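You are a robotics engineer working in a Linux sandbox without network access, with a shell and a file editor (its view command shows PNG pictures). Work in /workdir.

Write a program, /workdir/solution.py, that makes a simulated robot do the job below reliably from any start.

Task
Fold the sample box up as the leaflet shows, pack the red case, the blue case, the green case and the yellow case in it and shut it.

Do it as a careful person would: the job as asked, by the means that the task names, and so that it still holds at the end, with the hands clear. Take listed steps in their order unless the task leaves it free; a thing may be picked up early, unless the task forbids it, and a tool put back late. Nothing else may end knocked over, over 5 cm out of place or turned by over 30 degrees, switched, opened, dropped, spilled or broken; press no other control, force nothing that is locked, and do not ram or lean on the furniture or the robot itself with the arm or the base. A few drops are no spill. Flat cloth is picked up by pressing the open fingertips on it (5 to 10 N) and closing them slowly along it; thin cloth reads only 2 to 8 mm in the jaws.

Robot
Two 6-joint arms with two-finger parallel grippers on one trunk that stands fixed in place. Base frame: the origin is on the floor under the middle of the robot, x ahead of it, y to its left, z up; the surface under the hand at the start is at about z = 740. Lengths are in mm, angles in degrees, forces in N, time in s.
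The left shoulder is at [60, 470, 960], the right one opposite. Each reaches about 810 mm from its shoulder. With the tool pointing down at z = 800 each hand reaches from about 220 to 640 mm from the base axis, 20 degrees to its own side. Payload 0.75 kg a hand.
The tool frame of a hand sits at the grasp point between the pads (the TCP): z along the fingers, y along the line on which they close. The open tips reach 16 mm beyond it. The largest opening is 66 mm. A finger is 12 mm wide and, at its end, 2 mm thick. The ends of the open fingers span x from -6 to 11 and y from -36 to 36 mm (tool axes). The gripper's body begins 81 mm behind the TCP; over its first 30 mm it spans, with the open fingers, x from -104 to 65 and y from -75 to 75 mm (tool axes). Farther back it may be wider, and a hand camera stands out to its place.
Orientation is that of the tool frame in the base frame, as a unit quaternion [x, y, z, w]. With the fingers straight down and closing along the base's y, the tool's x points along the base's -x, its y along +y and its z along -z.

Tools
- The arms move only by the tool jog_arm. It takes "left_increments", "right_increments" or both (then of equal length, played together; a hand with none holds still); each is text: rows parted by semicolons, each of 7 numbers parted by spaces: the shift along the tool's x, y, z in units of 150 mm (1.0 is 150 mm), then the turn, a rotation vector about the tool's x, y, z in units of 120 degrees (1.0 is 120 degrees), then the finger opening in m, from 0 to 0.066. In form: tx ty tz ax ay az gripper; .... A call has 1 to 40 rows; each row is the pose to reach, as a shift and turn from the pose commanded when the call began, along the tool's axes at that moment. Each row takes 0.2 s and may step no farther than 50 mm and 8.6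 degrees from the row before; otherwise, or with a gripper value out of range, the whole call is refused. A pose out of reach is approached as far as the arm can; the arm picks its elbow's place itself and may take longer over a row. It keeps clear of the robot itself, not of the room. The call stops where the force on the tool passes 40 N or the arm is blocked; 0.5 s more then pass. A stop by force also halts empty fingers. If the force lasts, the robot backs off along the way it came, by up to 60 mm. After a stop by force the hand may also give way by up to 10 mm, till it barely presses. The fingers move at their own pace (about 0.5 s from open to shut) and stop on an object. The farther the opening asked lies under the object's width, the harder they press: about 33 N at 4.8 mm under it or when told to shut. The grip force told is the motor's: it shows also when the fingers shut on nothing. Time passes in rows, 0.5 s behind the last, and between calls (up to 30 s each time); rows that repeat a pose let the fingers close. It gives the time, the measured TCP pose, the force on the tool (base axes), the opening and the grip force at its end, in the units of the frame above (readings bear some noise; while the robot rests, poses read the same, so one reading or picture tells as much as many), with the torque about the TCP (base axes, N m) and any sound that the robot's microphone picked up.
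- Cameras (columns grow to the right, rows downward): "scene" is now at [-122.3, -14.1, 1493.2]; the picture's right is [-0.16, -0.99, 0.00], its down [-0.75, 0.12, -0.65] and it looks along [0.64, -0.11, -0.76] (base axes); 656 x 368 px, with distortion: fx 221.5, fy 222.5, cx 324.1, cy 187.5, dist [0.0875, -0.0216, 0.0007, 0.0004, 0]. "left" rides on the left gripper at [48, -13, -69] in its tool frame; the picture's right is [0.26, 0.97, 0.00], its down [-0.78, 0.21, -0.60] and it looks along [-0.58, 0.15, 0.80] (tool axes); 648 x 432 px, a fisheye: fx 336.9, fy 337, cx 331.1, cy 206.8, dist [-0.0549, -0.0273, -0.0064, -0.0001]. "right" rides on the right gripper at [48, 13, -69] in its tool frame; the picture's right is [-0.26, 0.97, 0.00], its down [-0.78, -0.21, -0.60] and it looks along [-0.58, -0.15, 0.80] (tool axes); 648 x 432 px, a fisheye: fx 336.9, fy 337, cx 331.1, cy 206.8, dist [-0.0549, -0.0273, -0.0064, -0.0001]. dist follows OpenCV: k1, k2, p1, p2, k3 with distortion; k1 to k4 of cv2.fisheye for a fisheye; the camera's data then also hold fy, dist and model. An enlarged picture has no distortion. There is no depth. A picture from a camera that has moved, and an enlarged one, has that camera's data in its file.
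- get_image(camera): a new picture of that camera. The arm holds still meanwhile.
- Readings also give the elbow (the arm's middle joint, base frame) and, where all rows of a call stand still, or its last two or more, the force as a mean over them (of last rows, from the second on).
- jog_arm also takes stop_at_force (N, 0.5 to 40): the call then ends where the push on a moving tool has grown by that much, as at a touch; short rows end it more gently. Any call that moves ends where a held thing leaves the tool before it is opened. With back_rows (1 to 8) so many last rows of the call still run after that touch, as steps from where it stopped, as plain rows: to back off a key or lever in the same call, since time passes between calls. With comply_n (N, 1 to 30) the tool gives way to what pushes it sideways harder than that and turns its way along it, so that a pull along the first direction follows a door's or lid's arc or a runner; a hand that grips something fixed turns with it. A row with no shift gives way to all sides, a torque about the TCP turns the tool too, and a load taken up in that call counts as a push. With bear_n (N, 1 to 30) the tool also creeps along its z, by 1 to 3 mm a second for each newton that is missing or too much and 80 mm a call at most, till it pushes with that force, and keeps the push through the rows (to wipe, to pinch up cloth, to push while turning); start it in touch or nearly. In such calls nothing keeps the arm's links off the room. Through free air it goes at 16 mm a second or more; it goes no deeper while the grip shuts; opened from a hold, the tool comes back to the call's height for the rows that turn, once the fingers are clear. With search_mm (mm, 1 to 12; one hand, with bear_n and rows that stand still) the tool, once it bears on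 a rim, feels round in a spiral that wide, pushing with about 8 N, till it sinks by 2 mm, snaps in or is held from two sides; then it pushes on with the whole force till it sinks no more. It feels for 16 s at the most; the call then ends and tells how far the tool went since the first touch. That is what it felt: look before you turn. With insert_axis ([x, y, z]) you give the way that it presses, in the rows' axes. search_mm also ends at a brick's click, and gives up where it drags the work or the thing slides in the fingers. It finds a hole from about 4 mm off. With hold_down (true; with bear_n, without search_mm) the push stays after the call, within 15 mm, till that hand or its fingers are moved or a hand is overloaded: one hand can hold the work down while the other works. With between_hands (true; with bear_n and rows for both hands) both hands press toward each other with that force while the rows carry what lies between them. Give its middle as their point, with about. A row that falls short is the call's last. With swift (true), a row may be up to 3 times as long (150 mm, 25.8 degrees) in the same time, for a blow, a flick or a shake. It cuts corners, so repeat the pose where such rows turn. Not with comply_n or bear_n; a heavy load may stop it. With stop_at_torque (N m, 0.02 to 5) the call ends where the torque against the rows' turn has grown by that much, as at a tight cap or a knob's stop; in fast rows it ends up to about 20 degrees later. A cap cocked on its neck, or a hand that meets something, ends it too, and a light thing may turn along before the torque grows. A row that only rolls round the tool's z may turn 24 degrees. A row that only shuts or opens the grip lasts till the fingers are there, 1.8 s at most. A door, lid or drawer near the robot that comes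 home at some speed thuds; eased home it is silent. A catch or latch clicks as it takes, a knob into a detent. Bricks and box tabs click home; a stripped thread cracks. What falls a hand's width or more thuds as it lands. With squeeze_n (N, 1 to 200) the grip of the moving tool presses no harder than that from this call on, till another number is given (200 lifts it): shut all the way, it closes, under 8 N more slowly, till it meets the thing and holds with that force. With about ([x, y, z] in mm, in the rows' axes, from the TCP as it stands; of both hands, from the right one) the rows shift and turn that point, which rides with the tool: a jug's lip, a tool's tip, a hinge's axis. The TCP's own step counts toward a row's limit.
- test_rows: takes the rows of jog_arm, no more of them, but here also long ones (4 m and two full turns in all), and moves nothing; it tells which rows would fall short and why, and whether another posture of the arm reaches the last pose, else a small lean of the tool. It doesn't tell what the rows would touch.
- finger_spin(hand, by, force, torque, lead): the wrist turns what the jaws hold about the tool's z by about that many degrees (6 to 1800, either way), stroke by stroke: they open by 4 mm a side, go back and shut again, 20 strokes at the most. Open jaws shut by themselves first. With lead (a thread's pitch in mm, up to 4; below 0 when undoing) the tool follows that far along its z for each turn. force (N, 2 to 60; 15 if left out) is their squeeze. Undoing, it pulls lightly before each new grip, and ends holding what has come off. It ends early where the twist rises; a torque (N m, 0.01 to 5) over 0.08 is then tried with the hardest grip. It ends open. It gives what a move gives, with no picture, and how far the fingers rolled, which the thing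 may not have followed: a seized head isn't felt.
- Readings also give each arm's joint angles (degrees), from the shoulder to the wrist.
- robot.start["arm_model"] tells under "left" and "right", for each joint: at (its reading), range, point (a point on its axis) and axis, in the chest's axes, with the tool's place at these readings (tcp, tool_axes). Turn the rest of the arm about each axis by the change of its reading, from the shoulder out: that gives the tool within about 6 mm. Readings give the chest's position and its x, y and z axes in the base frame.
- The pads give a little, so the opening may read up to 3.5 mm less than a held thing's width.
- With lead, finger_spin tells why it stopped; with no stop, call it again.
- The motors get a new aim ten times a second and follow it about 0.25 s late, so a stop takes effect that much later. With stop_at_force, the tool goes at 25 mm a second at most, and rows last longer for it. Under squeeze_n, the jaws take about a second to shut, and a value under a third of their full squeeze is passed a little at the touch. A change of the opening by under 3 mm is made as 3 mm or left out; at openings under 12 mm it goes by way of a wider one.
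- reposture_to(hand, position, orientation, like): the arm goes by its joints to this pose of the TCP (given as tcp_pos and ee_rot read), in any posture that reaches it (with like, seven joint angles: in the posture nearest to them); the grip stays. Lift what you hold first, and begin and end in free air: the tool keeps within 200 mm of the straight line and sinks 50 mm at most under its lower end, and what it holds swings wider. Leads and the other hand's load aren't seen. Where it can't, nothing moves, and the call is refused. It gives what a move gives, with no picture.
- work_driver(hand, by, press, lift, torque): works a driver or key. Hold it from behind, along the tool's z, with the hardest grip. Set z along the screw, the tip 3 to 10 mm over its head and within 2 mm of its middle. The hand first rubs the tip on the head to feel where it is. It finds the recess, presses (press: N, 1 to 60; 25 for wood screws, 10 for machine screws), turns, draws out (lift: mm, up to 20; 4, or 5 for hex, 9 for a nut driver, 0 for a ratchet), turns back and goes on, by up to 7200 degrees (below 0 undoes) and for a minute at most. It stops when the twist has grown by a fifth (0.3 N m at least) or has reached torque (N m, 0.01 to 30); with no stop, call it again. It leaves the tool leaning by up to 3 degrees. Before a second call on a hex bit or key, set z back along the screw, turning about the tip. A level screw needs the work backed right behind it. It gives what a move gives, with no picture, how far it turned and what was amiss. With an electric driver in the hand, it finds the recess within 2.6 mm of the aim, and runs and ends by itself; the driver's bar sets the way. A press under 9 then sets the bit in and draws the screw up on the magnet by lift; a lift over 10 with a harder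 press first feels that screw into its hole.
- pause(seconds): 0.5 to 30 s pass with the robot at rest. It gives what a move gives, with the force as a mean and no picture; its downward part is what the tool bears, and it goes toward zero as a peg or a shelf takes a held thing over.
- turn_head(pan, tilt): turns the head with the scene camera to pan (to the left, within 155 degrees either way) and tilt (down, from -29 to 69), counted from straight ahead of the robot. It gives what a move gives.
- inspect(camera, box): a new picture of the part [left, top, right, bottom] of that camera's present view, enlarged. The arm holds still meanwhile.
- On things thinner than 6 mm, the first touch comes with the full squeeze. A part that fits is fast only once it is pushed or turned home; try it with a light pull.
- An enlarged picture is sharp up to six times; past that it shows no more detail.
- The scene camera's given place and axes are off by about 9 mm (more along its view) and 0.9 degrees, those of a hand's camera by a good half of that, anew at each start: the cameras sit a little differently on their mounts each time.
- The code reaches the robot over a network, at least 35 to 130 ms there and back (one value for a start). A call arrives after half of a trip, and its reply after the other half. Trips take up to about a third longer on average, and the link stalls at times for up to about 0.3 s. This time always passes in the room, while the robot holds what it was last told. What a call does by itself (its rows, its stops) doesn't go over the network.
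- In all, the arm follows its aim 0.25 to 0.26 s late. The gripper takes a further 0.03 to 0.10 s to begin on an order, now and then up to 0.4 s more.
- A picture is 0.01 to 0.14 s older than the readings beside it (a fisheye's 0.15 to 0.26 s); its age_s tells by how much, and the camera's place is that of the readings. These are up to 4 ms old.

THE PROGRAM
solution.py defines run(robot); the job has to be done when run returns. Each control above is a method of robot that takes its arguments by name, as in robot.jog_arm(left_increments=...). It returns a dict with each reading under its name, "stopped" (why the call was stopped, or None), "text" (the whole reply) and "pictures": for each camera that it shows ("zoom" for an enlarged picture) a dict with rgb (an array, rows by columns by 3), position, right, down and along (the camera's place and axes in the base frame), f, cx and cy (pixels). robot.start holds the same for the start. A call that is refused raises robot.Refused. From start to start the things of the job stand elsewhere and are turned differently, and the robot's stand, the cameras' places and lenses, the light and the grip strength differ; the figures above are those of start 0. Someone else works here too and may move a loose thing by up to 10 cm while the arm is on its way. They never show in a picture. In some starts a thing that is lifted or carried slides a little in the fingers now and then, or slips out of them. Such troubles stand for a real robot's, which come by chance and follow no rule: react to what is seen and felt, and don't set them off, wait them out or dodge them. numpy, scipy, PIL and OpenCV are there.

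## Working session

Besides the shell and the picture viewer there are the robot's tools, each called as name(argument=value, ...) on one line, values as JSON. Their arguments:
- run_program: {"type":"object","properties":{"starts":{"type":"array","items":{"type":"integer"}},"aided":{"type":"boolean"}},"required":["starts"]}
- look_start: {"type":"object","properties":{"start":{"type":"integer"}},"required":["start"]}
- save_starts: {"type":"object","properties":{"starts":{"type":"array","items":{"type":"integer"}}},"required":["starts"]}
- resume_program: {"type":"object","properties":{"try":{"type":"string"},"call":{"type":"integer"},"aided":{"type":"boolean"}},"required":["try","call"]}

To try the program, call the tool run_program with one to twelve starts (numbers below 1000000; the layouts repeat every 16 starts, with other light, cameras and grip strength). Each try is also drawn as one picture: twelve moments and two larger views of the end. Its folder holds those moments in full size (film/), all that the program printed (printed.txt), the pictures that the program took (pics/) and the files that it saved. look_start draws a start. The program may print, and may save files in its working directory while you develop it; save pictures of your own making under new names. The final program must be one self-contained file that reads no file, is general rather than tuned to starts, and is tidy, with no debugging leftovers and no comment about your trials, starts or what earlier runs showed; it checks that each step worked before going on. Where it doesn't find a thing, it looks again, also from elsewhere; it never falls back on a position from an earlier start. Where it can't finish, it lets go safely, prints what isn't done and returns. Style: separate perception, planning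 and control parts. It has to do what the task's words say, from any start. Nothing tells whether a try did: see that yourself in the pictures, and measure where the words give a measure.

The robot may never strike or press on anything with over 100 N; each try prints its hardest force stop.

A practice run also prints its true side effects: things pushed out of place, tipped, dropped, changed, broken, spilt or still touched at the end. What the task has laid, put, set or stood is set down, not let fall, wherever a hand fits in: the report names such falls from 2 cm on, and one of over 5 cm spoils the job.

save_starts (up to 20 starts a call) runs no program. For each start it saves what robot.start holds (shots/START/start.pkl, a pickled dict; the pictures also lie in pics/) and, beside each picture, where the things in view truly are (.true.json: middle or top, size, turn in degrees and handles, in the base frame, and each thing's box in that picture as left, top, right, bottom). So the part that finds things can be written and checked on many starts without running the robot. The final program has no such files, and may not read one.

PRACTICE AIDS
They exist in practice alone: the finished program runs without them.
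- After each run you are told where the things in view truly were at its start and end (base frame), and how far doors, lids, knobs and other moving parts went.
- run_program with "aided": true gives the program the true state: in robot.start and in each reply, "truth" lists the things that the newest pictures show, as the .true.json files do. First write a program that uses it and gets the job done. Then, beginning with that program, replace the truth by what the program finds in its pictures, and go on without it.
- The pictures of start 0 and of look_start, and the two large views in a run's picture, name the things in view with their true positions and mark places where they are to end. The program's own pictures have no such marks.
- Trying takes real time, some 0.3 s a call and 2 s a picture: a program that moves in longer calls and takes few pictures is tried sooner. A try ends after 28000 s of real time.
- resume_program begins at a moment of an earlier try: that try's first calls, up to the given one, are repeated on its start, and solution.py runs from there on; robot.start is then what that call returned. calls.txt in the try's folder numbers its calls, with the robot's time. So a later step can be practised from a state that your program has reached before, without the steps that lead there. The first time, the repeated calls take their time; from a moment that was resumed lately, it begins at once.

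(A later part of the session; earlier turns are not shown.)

```bash
cd /workdir; wc -l src/*.py dev/harness.py dev/full.py; cat dev/full.py; cat dev/harness.py
```

```text
    93 src/armmodel.py
   113 src/boxmodel.py
   215 src/control.py
   108 src/geom.py
   669 src/plan.py
   540 src/skills.py
   202 src/track.py
   426 src/vision.py
    22 src/work.py
   150 dev/harness.py
     5 dev/full.py
  2543 total
import sys; sys.path.insert(0,'/workdir/dev')
from harness import *
@guarded
def run(robot):
    c=dev(Job(Proxy(robot))); CELL.append(c); c.survey(); checkpoint(c,'survey'); go(c)
import sys, os, pickle, time, builtins, traceback
sys.path.insert(0,'/workdir/src')
from skills import *
np.set_printoptions(precision=1, suppress=True, linewidth=170)
OUT=open('out.txt','w')
def log(*a): builtins._print(*[round(float(v),2) if isinstance(v,(float,np.floating)) else v for v in a],file=OUT,flush=True)
if not hasattr(builtins,'_print'): builtins._print=builtins.print
builtins.print=log
TRUE={'front wall':'front','wall top':'top','inner wall':'inner','back wall':'back','lid':'lid','lid flap':'flap'}
for w,t in (('left','-'),('right','+')):
    TRUE.update({w+' side':'side'+t,w+' front ear':'front ear'+t,w+' back ear':'back ear'+t,w+' lid wing':'wing'+t})
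class Proxy:
    def __init__(s,robot,n=0): s.r=robot; s.n=n; s.start=robot.start; s.Refused=robot.Refused; s.truth={}; s.fresh={}; s.note(robot.start); s.hist=[]
    def note(s,r):
        s.fresh={}
        for t in r.get('truth',[]): s.truth[t['name']]=t; s.fresh[t['name']]=t
    def __getattr__(s,k):
        f=getattr(s.r,k)
        def g(**kw):
            s.n+=1; r=f(**kw); s.note(r); return r
        return g
    def angles(s): return {TRUE[n[11:]]:round(t['now'],1) for n,t in s.fresh.items() if n[11:] in TRUE and n.startswith('sample box')}
    def box(s):
        t=s.fresh.get('sample box'); return t and (t['centre'],t['yaw'],t['tilt'])
def checkpoint(c,name):
    r=c.robot; c.robot=c.motion.robot=None
    for p in [getattr(c,'overview',None),*c.estimate.lenses.values()]:
        if p: p['rgb']=np.zeros((*p['rgb'].shape[:2],0),'u1')
    pickle.dump((c,r.n),open(f'cp_{name}.pkl','wb')); c.robot=c.motion.robot=r
    if not name.isdigit(): log('CHECKPOINT',name,'call',r.n)
def restore(robot,path):
    c,n=pickle.load(open('/workdir/runs/'+path,'rb')); c.robot=c.motion.robot=Proxy(robot,n); CELL.append(c)
    c.estimate.__dict__.setdefault('lift',dict.fromkeys(SIDE,0.0))
    c.estimate.__dict__.setdefault('lenses',{h:robot.start['pictures'].get(h) for h in SIDE} if 'pictures' in robot.start else {})
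    c.estimate.__dict__.setdefault('offsets',np.zeros(12))
    for h in c.hands.values(): h.__dict__.setdefault('touches',0)
    c.__dict__.setdefault('slants',dict.fromkeys(HINGES,3.0))
    return c
CELL=[]
SHOTS=[]
def shot(c,label='',cam='scene',pts=None):
    if cam=='scene': pic=c.zoom(c.corners() if pts is None else pts,8)
    else: pic=c.picture(cam)
    im=cv2.resize((255*(pic['rgb']/255)**.75).astype('u1'),(520,320),interpolation=cv2.INTER_AREA).copy(); cv2.putText(im,label,(5,18),0,.55,(255,255,0),2); SHOTS.append(im)
    S=SHOTS[-9:]; S=S+[im*0]*(-len(S)%3)
    cv2.imwrite('sheet.png',np.vstack([np.hstack(S[i:i+3]) for i in range(0,len(S),3)])[...,::-1])
def state(c,h,label=''):
    H=c.hands[h]; B=inverse(c.estimate.box)
    log(label,h,'tip',apply(B,H.tip),'goal',apply(B@H.goal,TIP),'F',B[:3,:3]@H.felt,'w',H.width,{k:v for k,v in c.robot.angles().items() if abs(v)>.25},c.robot.box())
def guarded(f):
    def run(robot):
        try: f(robot)
        except Exception: log(traceback.format_exc())
        if CELL: checkpoint(CELL[-1],'end')
    return run
def sync(c,label='',show=False):
    """box pose from the scene camera, hinge angles from the truth"""
    est=c.estimate
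    pic=c.zoom(c.corners(),10)
    for n,t in c.robot.truth.items():
        if n[11:] in TRUE and n.startswith('sample box'): est.expect(TRUE[n[11:]],t['now'],0.05)
    est.box_may_have_moved(8,3)
    r=est.see_box('scene',pic,c.solids(),(24,16,10,6,4,3,3))
    print('sync',label,int(r[0]),r[1],est.x[est.BOX],c.robot.box(),' '.join('%s:%d'%(k.replace('front ear','fe').replace('back ear','be'),round(v)) for k,v in est.angles.items() if abs(v)>1.6))
    if show: keep(pic,label)
    return est.box
def keep(pic,label):
    im=cv2.resize((255*(pic['rgb']/255)**.75).astype('u1'),(520,320),interpolation=cv2.INTER_AREA).copy(); cv2.putText(im,label,(5,18),0,.55,(255,255,0),2); SHOTS.append(im)
    S=SHOTS[-9:]; S=S+[im*0]*(-len(S)%3)
    cv2.imwrite('sheet.png',np.vstack([np.hstack(S[i:i+3]) for i in range(0,len(S),3)])[...,::-1])
def cheat(c):
    b=c.robot.truth['sample box']; c.estimate.reset(c.estimate.BOX,(b['centre'][0]+4,b['centre'][1]+1,b['yaw']),(3,3,1))
SERVO=[]
_take=Motion.take
def take(self,reply):
    _take(self,reply)
    for n,h in self.hands.items():
        if h.command is not None and not reply.get('stopped'): SERVO.append((n,h.command.copy(),h.read.copy(),h.felt.copy(),vec(*reply[n+'_moment']),vec(*reply[n+'_joint angles'])))
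    return reply
WATCH=[]
def peek(c,names):
    c.zoom(c.corners(names),2); A=c.robot.angles()
    return {n:A.get(n) for n in names} if len(names)<2 else [A.get(n) for n in names]+[c.robot.box() and c.robot.box()[0][:2]]
def note(c,stroke,run):
    H=c.hands[stroke.hand]; C=inverse(c.estimate.box@stroke.frame)
    print('  ',stroke.hand[0],run,'tip',apply(C,H.tip),'off',apply(C,H.tip)-apply(C@H.goal,TIP),'F',C[:3,:3]@H.felt,'w',H.width,c.motion.reply[stroke.hand+'_grasp_force'],c.motion.reply.get('heard') or '',peek(c,WATCH) if WATCH else '')
DATA=[]
GROUPS=(['side+','front ear+','back ear+'],['front','top','inner'],['side-','front ear-','back ear-'],['back','lid','wing+','wing-','flap'])
def true_angles(c): return {TRUE[n[11:]]:t['now'] for n,t in c.robot.truth.items() if n[11:] in TRUE and n.startswith('sample box')}
def record(c,cam,pic,hinges,hand):
    est=c.estimate
    DATA.append(dict(cam=cam,n=c.robot.n,pic={k:v for k,v in pic.items() if k!='rgb'},hinges=hinges,hand=hand,x=est.x.copy(),cov=est.cov.copy(),solids=c.solids(),
        angles=true_angles(c),box=c.robot.truth.get('sample box'),offsets=est.offsets.copy(),cases=dict(c.room.cases),tools={h.name:(h.read,h.width) for h in c.hands.values()}))
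    pickle.dump((DATA,est.mount,c.gains),open('data.pkl','wb'))
def short(A): return ' '.join('%s:%d'%(k.replace('front ear','fe').replace('back ear','be'),round(v)) for k,v in A.items() if abs(v)>1.6)
_view=Cell.view
def view(c,name,points):
    V=_view(c,name,points); record(c,name,V.whole,*getattr(c,'asked',((),False))); return V
_init=View.__init__
def vinit(s,name,picture,*a): _init(s,name,picture,*a); s.whole=picture
View.__init__=vinit
def observe(c,*hinges,place_only=False):
    est=c.estimate; c.asked=(hinges,place_only)
    if hinges:
        for names in GROUPS: c.zoom(c.corners(names),2)
    t0=time.process_time()
    Cell.observe(c,*hinges,place_only=place_only)
    if 'sample box' not in c.robot.truth: return
    b=c.robot.truth['sample box']; t=vec(*b['centre'][:2],b['yaw'])
    if not hasattr(c,'bias'): c.bias=est.x[est.BOX]-t
    A=true_angles(c); E=est.angles; d=est.x[est.BOX]-t-c.bias
    old=getattr(c,'said',{}); ch=[k for k,v in A.items() if (abs(v-E[k])>4 and (abs(v-old.get(k,(0,0))[0])>2.5 or abs(E[k]-old.get(k,(0,0))[1])>2.5)) or k in hinges or ('front' in hinges and ('side' in k or 'front ear' in k))]
    if hinges or not place_only or np.abs(d*(1,1,2)).max()>3:
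        print('aim ' if place_only else 'sync',c.robot.n,est.x[est.BOX].round(),'err',d,('tilt %.0f'%b['tilt'])*(b['tilt']>1),' '.join('%s:%.0f/%.0f'%(k.replace('front ear','fe').replace('back ear','be'),E[k],A[k]) for k in ch)); c.said={**old,**{k:(A[k],E[k]) for k in ch}}
    if len(c.parked())==2: checkpoint(c,str(c.robot.n))
def dev(c):
    c.__class__=Job; Job.note=note; Job.observe=observe; Job.view=view
    return c
def watch(*n): WATCH[:]=n
def go(c,first=None,last=None):
    names=[n for n,_ in c.steps()]
    for name,step in c.steps()[names.index(first) if first else 0:names.index(last)+1 if last else None]:
        print('==',name,'t',c.motion.reply['time_s']); step(); checkpoint(c,name.replace(' ','_'))
def again(c,task):
    """the worker and holder of a task that the hands are at"""
    def near(strokes,way): return min(strokes,key=lambda s:sum(gap_between(c.estimate.box@way(s).tool,c.hands[s.hand].goal)))
    h=near(task.holders,lambda s:s.runs['press'][-1])
    return min((s for s in task.workers if s.hand!=h.hand),key=lambda s:min(sum(gap_between(c.estimate.box@w.tool,c.hands[s.hand].goal)) for r in s.runs.values() for w in r)),h
def each(c,w,run,**o):
    for k in range(len(w.runs[run])): c.do(w,run,part=slice(k,k+1),**o)
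def restore_any(robot,name):
    import glob
    best=[]
    start=os.getcwd(); 
    for k,p in enumerate(sorted(glob.glob(f'/workdir/runs/*/cp_{name}.pkl'),reverse=True)[:14]):
        try: c,n=pickle.load(open(p,'rb'))
        except Exception: continue
        r=c.motion.reply
        best.append((0.01*k+abs(r['time_s']-robot.start['time_s'])+sum(np.abs(np.array(r[h+'_tcp_pos'])-robot.start[h+'_tcp_pos']).sum() for h in SIDE),p[14:]))
    best.sort(); log('restored',best[:2]); return restore(robot,best[0][1])
def adopt(robot,path,call):
    """an earlier checkpoint, brought up to a later moment at which both hands are parked"""
    c=dev(restore(robot,path)); c.robot.n=call; est=c.estimate
    for h in SIDE: c.hands[h].take(robot.start); c.motion.reposture(h,park_pose(h))
    c.motion.run({h:[Way(park_pose(h),66)] for h in SIDE})
    for names in GROUPS: c.zoom(c.corners(names),2)
    c.zoom(c.corners(),2)
    for n,a in true_angles(c).items(): est.expect(n,a,0.05)
    b=c.robot.truth['sample box']; est.x[est.BOX]=vec(*b['centre'][:2],b['yaw'])+c.bias
    c.observe(); return c
```

```bash
cd /workdir; cat src/skills.py
```

```text
from plan import *

# ======================================================================================
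# Skills
# ======================================================================================


class Cell:
    """The robot, and what its cameras tell."""

    def __init__(self, robot):
        self.robot = robot
        self.estimate = Estimate(robot.start)
        self.motion = Motion(robot, self.estimate)
        self.hands = self.motion.hands
        self.gains = {}
        self.room = Room(None, {})

    def solids(self):
        return [s for h in self.hands.values() for s in arm_solids(h.name, h.tool, h.width)]

    def picture(self, camera):
        return self.robot.get_image(camera=camera)["pictures"][camera]

    def zoom(self, points, margin=6, name="scene"):
        """An enlarged picture that holds these points of the base frame."""
        whole = self.overview if name == "scene" else self.estimate.hand_view(name, self.hands[name].read)
        pixels = project(whole, apply(inverse(self.estimate.camera(name, whole)), points))
        size = vec(*whole["rgb"].shape[1::-1])
        low = np.clip(pixels.min(0) - margin, 0, size - 60)
        high = np.clip(pixels.max(0) + margin, low + 60, size)
        return self.robot.inspect(camera=name, box=[int(v) for v in (*low, *high)])["pictures"]["zoom"]

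    def parked(self):
        return [name for name, hand in self.hands.items() if gap_between(hand.goal, park_pose(name))[0] < 1]

    def corners(self, names=PANELS):
        poses = panel_poses(self.estimate.angles)
        return np.vstack([apply(self.estimate.box @ poses[n], np.c_[PANELS[n][3], np.zeros(len(PANELS[n][3]))])
                          for n in names])

    def find_box(self):
        est = self.estimate
        self.robot.turn_head(pan=0, tilt=55)
        self.overview = self.picture("scene")
        place, match = find_blank(self.overview, est.camera("scene", self.overview), self.solids())
        est.reset(est.BOX, place, (30, 30, 5))
        zoom = self.zoom(self.corners(), 10)
        fits = []
        middle = vec(0, (FLAP_END_V + INNER_END_V) / 2, 0)
        state = est.x.copy(), est.cov.copy()
        for guess in (place, vec(*apply(on_table(*place), 2 * middle)[:2], wrap(place[2] + 180))):
            est.x, est.cov = state[0].copy(), state[1].copy()
            est.reset(est.BOX, guess, (30, 30, 5))
            fits.append((est.see_box("scene", zoom, self.solids(), (20, 14, 10, 6, 4, 3, 3)), est.x, est.cov))
        print("blank", place, match, [int(f[0][0]) for f in fits])
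        _, est.x, est.cov = max(fits, key=lambda f: f[0][0])
        self.gains["scene"] = colour_gains(zoom, est.camera("scene", zoom), est.box)
        self.first_yaw = est.x[est.BOX][2]

    def look_at_table(self):
        """Find the cases, and the first time also whatever else stands on the table."""
        picture = self.zoom(block((190, 800), (-560, 560), (TABLE_Z,)))
        camera = self.estimate.camera("scene", picture)
        clear = clear_view(picture, camera, self.solids(), 2)
        found = {colour: find_case(picture, camera, self.gains["scene"], colour, clear) for colour in CASE_SPOTS}
        self.room.cases = {colour: case for colour, case in found.items() if case is not None}
        if self.room.distances is None:
            known = [self.corners([name]) for name in PANELS]
            known += [apply(case, block((-24, 24), (-24, 24), (0, 20))) for case in self.room.cases.values()]
            self.room.distances = find_obstacles(picture, camera, clear, known)

    def view(self, name, points):
        picture = self.zoom(points, 13, name)
        camera = self.estimate.camera(name, picture)
        cases = [apply(case, block((-22, 22), (-22, 22), (0, 22))) for case in self.room.cases.values()]
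        return View(name, picture, camera, self.gains[name], clear_view(picture, camera, self.solids() + cases, 4), points)

    def observe(self, *hinges, place_only=False):
        """Look where the box lies now and how it is folded; these hinges have been worked on."""
        est = self.estimate
        for _ in range(4):
            before = est.state
            guesses = likely_states(before, hinges[0]) if hinges else [before]
            points = np.vstack([state_corners(guess) for guess in guesses])
            fit = BoxFit([self.view(name, points) for name in ["scene"] + self.parked()], before)
            est.state = fit.place(before) if place_only else fit.solve(guesses, hinges)
            if np.abs(est.state - before)[:3] @ (1, 1, 3) < 16:
                break
        if len(self.parked()) == 2:
            self.look_at_table()

    def see_case(self, colour, hand):
        picture = self.picture(hand)
        camera = self.estimate.camera(hand, picture)
        return find_case(picture, camera, self.gains[hand], colour, clear_view(picture, camera, self.solids(), 2),
                         self.room.cases[colour][:2, 3])


class Hands(Cell):
    """Moves of the hands that every step is made of."""

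    def note(self, *a):
        pass

    def room_at(self, hand, tool, opening, gap=12, cases=()):
        """By how many mm a hand at this pose is farther from the box, the cases and the room than it has to be."""
        points = hand_points(hand, tool, opening)
        return min(box_clearance(apply(inverse(self.estimate.box), points), self.estimate.angles) - gap,
                   self.room.clearance(np.eye(4)[None], Shadow(points - TABLE_Z * UP, lambda p: p[:, :2]))[0] - 4,
                   *(case_clearance(points, case) - 5 for case in cases))

    def travel(self, hand, tool, grip=None, height=110, **options):
        other = next(h for h in self.hands.values() if h.name != hand)
        others = arm_points(other.name, other.tool, other.width)
        opening = max(self.hands[hand].width, grip or 0)

        def room_at(T):
            return min(self.room_at(hand, T, opening), arms_apart(others, arm_points(hand, T, opening)) - 28)
        poses = find_route(hand, self.hands[hand].goal, tool, height, room_at)
        self.motion.move(hand, Way(poses[0], pace=25), *[Way(T, grip, pace=46) for T in poses[1:-1]],
                         Way(poses[-1], grip, pace=25), free=True, **options)

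    def park(self, *hands):
        for hand in hands or sorted(SIDE, key=lambda h: -self.hands[h].tip[2]):
            if gap_between(self.hands[hand].goal, park_pose(hand))[0] > 1:
                self.travel(hand, park_pose(hand), WIDE_OPEN)

    def retreat(self):
        """Let go and get both hands clear, wherever they were stopped."""
        for hand in self.hands.values():
            self.motion.reposture(hand.name, raised(hand.read, 8))
        for hand in self.hands.values():
            if hand.tip[2] < TABLE_Z + 110:
                opening = min(hand.width + 12, WIDE_OPEN)
                self.motion.move(hand.name, Way(hand.goal, opening, rest=3), Way(hand.goal @ pose((0, 0, -45)), pace=8))
        self.park()

    def calibrate(self, hand):
        """Look at the flat blank from several sides, to learn where the hand and its camera truly are."""
        est, s = self.estimate, SIDE[hand]
        views = [((0, 20 + 40 * s, 45), 20, 0), ((0, 30 * s, 110), 10, 60), ((0, 60 + 60 * s, 120), 15, -60),
                 ((-20, 60 + 130 * s, 90), -10, 0), ((20, 60 * s, 100), 30, 0),
                 ((0, 60, 160), 10, 30), ((0, 60 + 90 * s, 150), 0, -30), ((0, 90 * s, 140), 20, 0)]
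        matched = 0
        for at, lean, roll in views:
            p = apply(est.box, at)
            p[0] = np.clip(p[0], 300, 440)
            poses = [tip_at(p, leaning(bearing(hand, p), lean + more, roll)) for more in (0, 10, 20, 30)]
            T = next((T for T in poses if joint_margin(hand, T) > 3 and self.room_at(hand, T, WIDE_OPEN) > 0), None)
            if T is None or matched == 4:
                continue
            self.travel(hand, T, WIDE_OPEN, height=90)
            picture = self.picture(hand)
            if hand in self.gains:
                matched += est.match_box(hand, picture, self.solids(), (40, 30, 20, 12, 8, 5, 3, 3) if matched < 2 else (16, 10, 6, 3, 3))
            else:
                est.see_fingers(hand, picture, self.hands[hand].width)
                self.gains[hand] = colour_gains(picture, est.camera(hand, picture), est.box)
        self.park(hand)
        if matched < 2:
            raise Failed(f"the {hand} hand's camera does not find the box")

    def survey(self):
        for hand in SIDE:
            self.motion.reposture(hand, park_pose(hand))
        self.find_box()
        self.look_at_table()
        for hand in SIDE:
            self.calibrate(hand)
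        self.room.distances = None
        self.look_at_table()
        state = self.estimate.state
        self.estimate.state = BoxFit([self.view(hand, state_corners(state)) for hand in SIDE], state).aim(state)

    def approach(self, stroke):
        way = stroke.first.seen_from(self.estimate.box)
        self.travel(stroke.hand, way.tool, way.grip)

    def aim(self, stroke):
        """Look once more where the box is, and set the hand exactly at the stroke's start."""
        self.observe(place_only=True)
        self.motion.move(stroke.hand, stroke.first.seen_from(self.estimate.box), free=True)
        self.motion.settle(stroke.hand)

    def do(self, stroke, *runs, part=slice(None), **options):
        for run in runs:
            self.motion.move(stroke.hand, *[way.seen_from(self.estimate.box) for way in stroke.runs[run][part]], **options)
            self.note(stroke, run)


class Handling(Hands):
    """Moving the cases and the box."""

    def packed(self):
        """The poses in the box frame of the cases that lie well within it."""
        poses = {colour: inverse(self.estimate.box) @ case for colour, case in self.room.cases.items()}
        half = CASE_WIDTH / 2
        corners = block((-half, half), (-half, half), (0,))
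        return {colour: pose(CARD * UP) @ T for colour, T in poses.items()
                if not distance_to_block(apply(T, corners)[:, :2], vec(-74, -57), vec(74, 62)).any()}

    def carry(self, colour, targets):
        """Take a case to the first of the targets that a hand can take it to. False if there is none."""
        case = self.room.cases[colour]
        others = [T for name, T in self.room.cases.items() if name != colour]
        move = find_case_move(case, targets, lambda hand, T, opening: self.room_at(hand, T, opening, 4, others))
        if move is None:
            return False
        name, pick, put = move
        hand, back = self.hands[name], pose((0, 0, -60))
        self.travel(name, pick @ back, 62)
        seen = self.see_case(colour, name)
        if seen is not None and np.linalg.norm(seen[:2, 3] - case[:2, 3]) < 20:
            turned = wrap(heading(seen[:, 0]) - heading(case[:, 0]), 90)
            pick = on_table(*seen[:2, 3], heading(case[:, 0]) + turned) @ inverse(case) @ pick
            self.motion.move(name, Way(pick @ pose((0, 0, -28))), free=True)
            self.motion.settle(name)
            self.motion.move(name, Way(pick, pace=8))
            self.motion.move(name, Way(pick, 0, rest=6), squeeze_n=200)
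            print("   grip", colour, name, hand.width, hand.tip - apply(pick, TIP))
            if abs(hand.width - CASE_WIDTH + 1) < 4:
                self.travel(name, raised(put, 62), height=70, carrying=True)
                self.motion.move(name, Way(raised(put, 24), pace=12), free=True, carrying=True)
                self.motion.settle(name, carrying=True)
                self.motion.move(name, Way(put, force=(0, 0, -3), pace=5, rest=1), carrying=True)
                print("   put", hand.width, hand.tip - apply(put, TIP), hand.felt)
            self.motion.move(name, Way(hand.goal, min(hand.width + 12, WIDE_OPEN), rest=4), Way(raised(hand.goal, 25), pace=8))
        self.park()
        self.observe()
        return True

    def set_aside(self, colour, taken=np.zeros((0, 2))):
        """Put a case down within easy reach, out of the way of the box and of the taken points."""
        taken = np.vstack([taken, self.corners()[:, :2]])
        if not self.carry(colour, spare_places(colour, self.estimate.box, taken, self.room)):
            raise Failed(f"no hand reaches the {colour} case")

    def slide_box(self, target):
        """Press on the card and slide it."""
        est = self.estimate
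        ends = np.array([est.box, target])
        choices = (task.choice(ends, self.room, 2) for task in slide_tasks(est.angles, self.packed().values()))
        strokes = [stroke for stroke in next(filter(None, choices), ()) if stroke]
        if not strokes:
            raise Failed("no hand can slide the box")
        for stroke in strokes:
            self.approach(stroke)
            self.aim(stroke)
            self.do(stroke, "press")
        start, presses = est.box, {stroke.hand: stroke.runs["press"][0] for stroke in strokes}
        held = {name: apply(inverse(start), self.hands[name].tip) for name in presses}
        leads = {name: np.zeros(3) for name in presses}
        for _ in range(4):
            short = {name: (apply(target, held[name]) - self.hands[name].tip) * (1, 1, 0) for name in presses}
            if max(np.linalg.norm(v) for v in short.values()) < 3:
                break
            for name, v in short.items():
                leads[name] += v if leads[name].any() else 4 * unit(v)
            self.motion.run({name: [Way(pose(leads[name]) @ target @ way.tool, force=way.force, pace=12)]
                             for name, way in presses.items()})
        tips = [self.hands[name].tip for name in presses]
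        marks = list(held.values())
        yaw = heading(tips[1] - tips[0]) - heading(marks[1] - marks[0]) if len(tips) > 1 else heading(start[:, 0])
        est.x[est.BOX] = (*(tips[0] - rz(yaw) @ marks[0])[:2], wrap(yaw))
        print("   slid to", est.x[est.BOX], "for", target[:2, 3], heading(target[:, 0]), len(tips), "hands")
        self.motion.run({name: [Way(est.box @ way.tool, force=(0, 0, -4)), Way(raised(est.box @ way.tool, 15), pace=5)]
                         for name, way in presses.items()})
        self.park()
        self.observe()

    def arrange(self, task, *later):
        """The worker and the holder for a task. If need be, cases are put out of the way, and the box is
        moved to where the hands reach it, for the later tasks too."""
        for _ in range(12):
            box, angles, room = self.estimate.box, self.estimate.angles, self.room.without(self.packed())
            chosen = task.choice(box[None], room, 4)
            if chosen:
                taken = room.placed(box[None], chosen[0].shadow.low)[0]
                blockers = room.near(taken, 12)
            else:
                target = find_place(task, later, box, angles, room, self.first_yaw)
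                way = np.vstack([slide_between(box, [target], f) for f in np.linspace(0.2, 1, 9)])
                rims = room.placed(way, blank_shadow(angles).low)
                taken = np.vstack(rims)
                blockers = room.near(taken, 8) + room.near(rims[-1], 20)
            if blockers:
                self.set_aside(blockers[0], taken)
            elif chosen:
                return chosen
            else:
                self.slide_box(target)
        raise Failed("the box would not go to where the hands reach it")


class Job(Handling):
    """The steps of the leaflet. Each is tried until the pictures show it done."""

    def __init__(self, robot):
        super().__init__(robot)
        self.slants = dict.fromkeys(HINGES, CRACK_SLANT)

    def until(self, what, done, step, tries, hinges=()):
        for _ in range(tries):
            if done():
                return
            try:
                step()
                self.park()
            except Stopped as stop:
                print("   STOP", stop)
                self.retreat()
            self.observe(*hinges)
        if not done():
            raise Failed(what)

    def angle(self, hinge):
        return self.estimate.angles[hinge]

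    def crack(self, hinge, *later):
        """Start a flap that lies flat. The outer finger has to graze the table: if it sticks on it, the hand
        is pulled outward and is slanted less at the next try; else it may have slipped over the edge."""
        stroke, _ = self.arrange(crack_task(hinge, self.slants[hinge]), *later)
        hand = self.hands[stroke.hand]
        self.approach(stroke)
        self.aim(stroke)
        try:
            self.do(stroke, "press", squeeze_n=200)
        finally:
            pulled = stroke.miss("press", inverse(self.estimate.box) @ hand.tool)[0]
            self.slants[hinge] = np.clip(self.slants[hinge] + (-1.25 if pulled > 4.5 else 0.5), 0.5, 5)
        hand.feel_table()
        self.do(stroke, "tilt", squeeze_n=7.5)
        self.do(stroke, "leave")

    def hold(self, holder):
        self.approach(holder)
        self.aim(holder)
        if "pinch" in holder.runs:
            self.do(holder, "reach")
            self.do(holder, "pinch", squeeze_n=15)
        self.do(holder, "press")
        if apply(holder.runs["press"][-1].tool, TIP)[2] < 10 and "pinch" not in holder.runs:
            self.hands[holder.hand].feel_table()

    def release(self, worker, holder):
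        self.do(worker, "leave")
        self.park(worker.hand)
        self.do(holder, "leave")

    def fold(self, task, *later):
        """Fold a part beyond its place and keep it there a while, so that the crease sets."""
        worker, holder = self.arrange(task, *later)
        self.hold(holder)
        self.approach(worker)
        self.aim(worker)
        self.do(worker, *(run for run in ("fold", "press") if run in worker.runs))
        self.motion.pause(6)
        self.release(worker, holder)

    def fold_flap(self, hinge, *later):
        def step():
            if self.angle(hinge) < 11:
                self.crack(hinge, sweep_task(hinge, self.estimate.angles), *later)
            else:
                self.fold(sweep_task(hinge, self.estimate.angles), *later)
        self.until(f"the {hinge} is not up", lambda: self.angle(hinge) > FLAPS[hinge].enough, step, 14, [hinge])

    def fold_ear(self, ear, *later):
        self.until(f"the {ear} is not in", lambda: self.angle(ear) > (70 if "front" in ear else 86),
                   lambda: self.fold(ear_task(ear, self.estimate.angles), *later), 4, [ear])

    def stand_front(self):
        sprung = [round(self.angle(hinge)) for hinge in ("front", "top", "inner")]
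        worker, holder = self.arrange(roll_task(*sprung) if sprung[0] > 20 else roll_task())
        self.hold(holder)
        self.approach(worker)
        self.aim(worker)
        self.do(worker, "stand", squeeze_n=200)
        return worker, holder

    def crease_top(self):
        worker, holder = self.stand_front()
        self.do(worker, "crease")
        self.motion.pause(3)
        self.do(worker, "back")
        self.park(worker.hand)
        self.do(holder, "leave")

    def square_side(self, side):
        """A side that leans out lifts its ear into the way of the inner wall."""
        stroke, _ = self.arrange(Task(square_strokes(side)), roll_task())
        self.approach(stroke)
        self.aim(stroke)
        self.do(stroke, "pinch", "leave", squeeze_n=200)
        self.park()
        self.observe(side)

    def roll_front(self):
        for side in ("side+", "side-"):
            if self.angle(side) < 83:
                self.square_side(side)
        worker, holder = self.stand_front()
        hand = self.hands[worker.hand]
        self.motion.clicks, self.pressed = 0, False
        self.do(worker, "roll")
        if worker.miss("roll", inverse(self.estimate.box) @ hand.tool)[2] > 12:
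            print("   roll stuck")
            self.do(worker, "back")
            self.park(worker.hand)
            self.do(holder, "leave")
            return
        self.do(worker, "swing")
        self.lock_tabs(worker)
        self.release(worker, holder)

    def lock_tabs(self, stroke):
        self.do(stroke, "pinch", squeeze_n=200)
        for _ in range(2):
            if self.hands[stroke.hand].width > 10.5:
                self.do(stroke, "again")
        self.do(stroke, "drag", squeeze_n=10)
        for _ in range(2):
            if not self.motion.clicks:
                self.do(stroke, "rock", squeeze_n=200)

    def pinch_front(self):
        stroke, _ = self.arrange(Task(pinch_strokes()))
        self.approach(stroke)
        self.aim(stroke)
        self.do(stroke, "reach")
        self.lock_tabs(stroke)
        self.do(stroke, "leave")
        self.pressed = False

    def press_ridge(self):
        stroke, _ = self.arrange(Task(ridge_strokes()))
        self.approach(stroke)
        self.aim(stroke)
        self.do(stroke, "press", "leave")
        self.seated, self.pressed = self.motion.clicks > 0, True

    def fold_front(self):
        def rolled():
            return self.angle("front") > 80 and self.angle("top") + self.angle("inner") > 165

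        def step():
            if rolled():
                self.pinch_front() if self.pressed else self.press_ridge()
            elif self.angle("front") + self.angle("top") + self.angle("inner") < 8:
                self.crack("top", roll_task())
            elif self.angle("top") + self.angle("inner") < 48:
                self.crease_top()
            else:
                self.roll_front()
        self.seated = self.pressed = False
        self.until("the front wall is not locked", lambda: rolled() and self.seated, step, 14, ["front", "top", "inner"])

    def pack(self, colour, *later):
        def step():
            if colour not in self.room.cases:
                raise Failed(f"the {colour} case is not to be seen")
            side = "left" if (inverse(self.estimate.box) @ self.room.cases[colour])[1, 3] > 0 else "right"
            self.arrange(Task(put_strokes(colour, side)), *later)
            if not self.carry(colour, [self.estimate.box @ packed_pose(colour)]):
                self.set_aside(colour)
        self.until(f"the {colour} case is not packed", lambda: colour in self.packed(), step, 7)

    def raise_back(self):
        """Lift the lid by its flap so that a finger gets under it, and stand the back wall up with it."""
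        angles = self.estimate.angles
        clear = keeps_off([{**angles, "back": back} for back in (60, 96)], self.packed().values())
        holders = list(hold_strokes([(0, -30), (0, -10)]))
        scoop = Task(back_strokes(max(angles["back"], 4)), holders, clear)
        if angles["back"] < 3.5:
            worker, holder = self.arrange(Task(lift_strokes(angles["flap"], 40), holders, clear), scoop, lid_task())
            self.hold(holder)
            self.approach(worker)
            self.aim(worker)
            self.do(worker, "pinch", "lift", squeeze_n=200)
        else:
            worker, holder = self.arrange(scoop, lid_task())
            self.hold(holder)
            self.approach(worker)
            self.aim(worker)
            self.do(worker, "fold")
            self.motion.pause(5)
        self.release(worker, holder)

    def lower_lid(self, hand):
        """Bring the lid to where the edge of its flap is just above the front wall."""
        for _ in range(5):
            self.observe("back", "lid")
            short = 71 - (self.angle("back") + self.angle("lid") - 90)
            print("   lid short", short)
            if abs(short) < 1.3:
                return
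            self.motion.move(hand.name, Way(raised(hand.goal, -np.clip(1.3 * short, -6, 6)), force=hand.force, pace=2))

    def close_lid(self):
        worker, holder = self.arrange(lid_task())
        lid, pusher = self.hands[worker.hand], self.hands[holder.hand]
        self.hold(holder)
        self.approach(worker)
        self.aim(worker)
        self.do(worker, "fold")
        self.do(holder, "off")
        self.do(worker, "low")
        self.lower_lid(lid)
        self.do(holder, "brace")
        height = lid.tip[2]
        for k in range(8):
            self.motion.move(lid.name, Way(raised(lid.goal, -4), force=(0, 0, -3), pace=2))
            self.note(worker, "tuck")
            if height - lid.tip[2] > 12:
                break
            if k >= 3:
                self.motion.move(pusher.name, Way(raised(pusher.goal, 5), force=pusher.force, pace=2))
        self.do(holder, "leave")
        self.do(worker, "press")
        self.motion.pause(3)
        self.do(worker, "leave")

    def shut_lid(self):
        def shut():
            return self.angle("back") > 82 and self.angle("back") + self.angle("lid") > 176
        self.until("the lid is not shut", shut, lambda: self.raise_back() if self.angle("back") < 25 else self.close_lid(),
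                   7, ["back", "lid", "flap"])

    def steps(self):
        sides = [crack_task("side-"), crack_task("side+")]
        front = [crack_task("top"), roll_task()]
        lid = [crack_task("wing-"), crack_task("wing+"), crack_task("flap"), lid_task()]
        return ([("side+", lambda: self.fold_flap("side+", sides[0], *front)),
                 ("side-", lambda: self.fold_flap("side-", *front))]
                + [(ear, lambda ear=ear: self.fold_ear(ear, *front)) for ear in ("back ear+", "back ear-", "front ear+", "front ear-")]
                + [("front", self.fold_front)]
                + [(colour, lambda colour=colour: self.pack(colour, *lid)) for colour in CASE_SPOTS]
                + [(hinge, lambda k=k, hinge=hinge: self.fold_flap(hinge, *lid[k + 1:])) for k, hinge in enumerate(("wing-", "wing+", "flap"))]
                + [("lid", self.shut_lid)])
```

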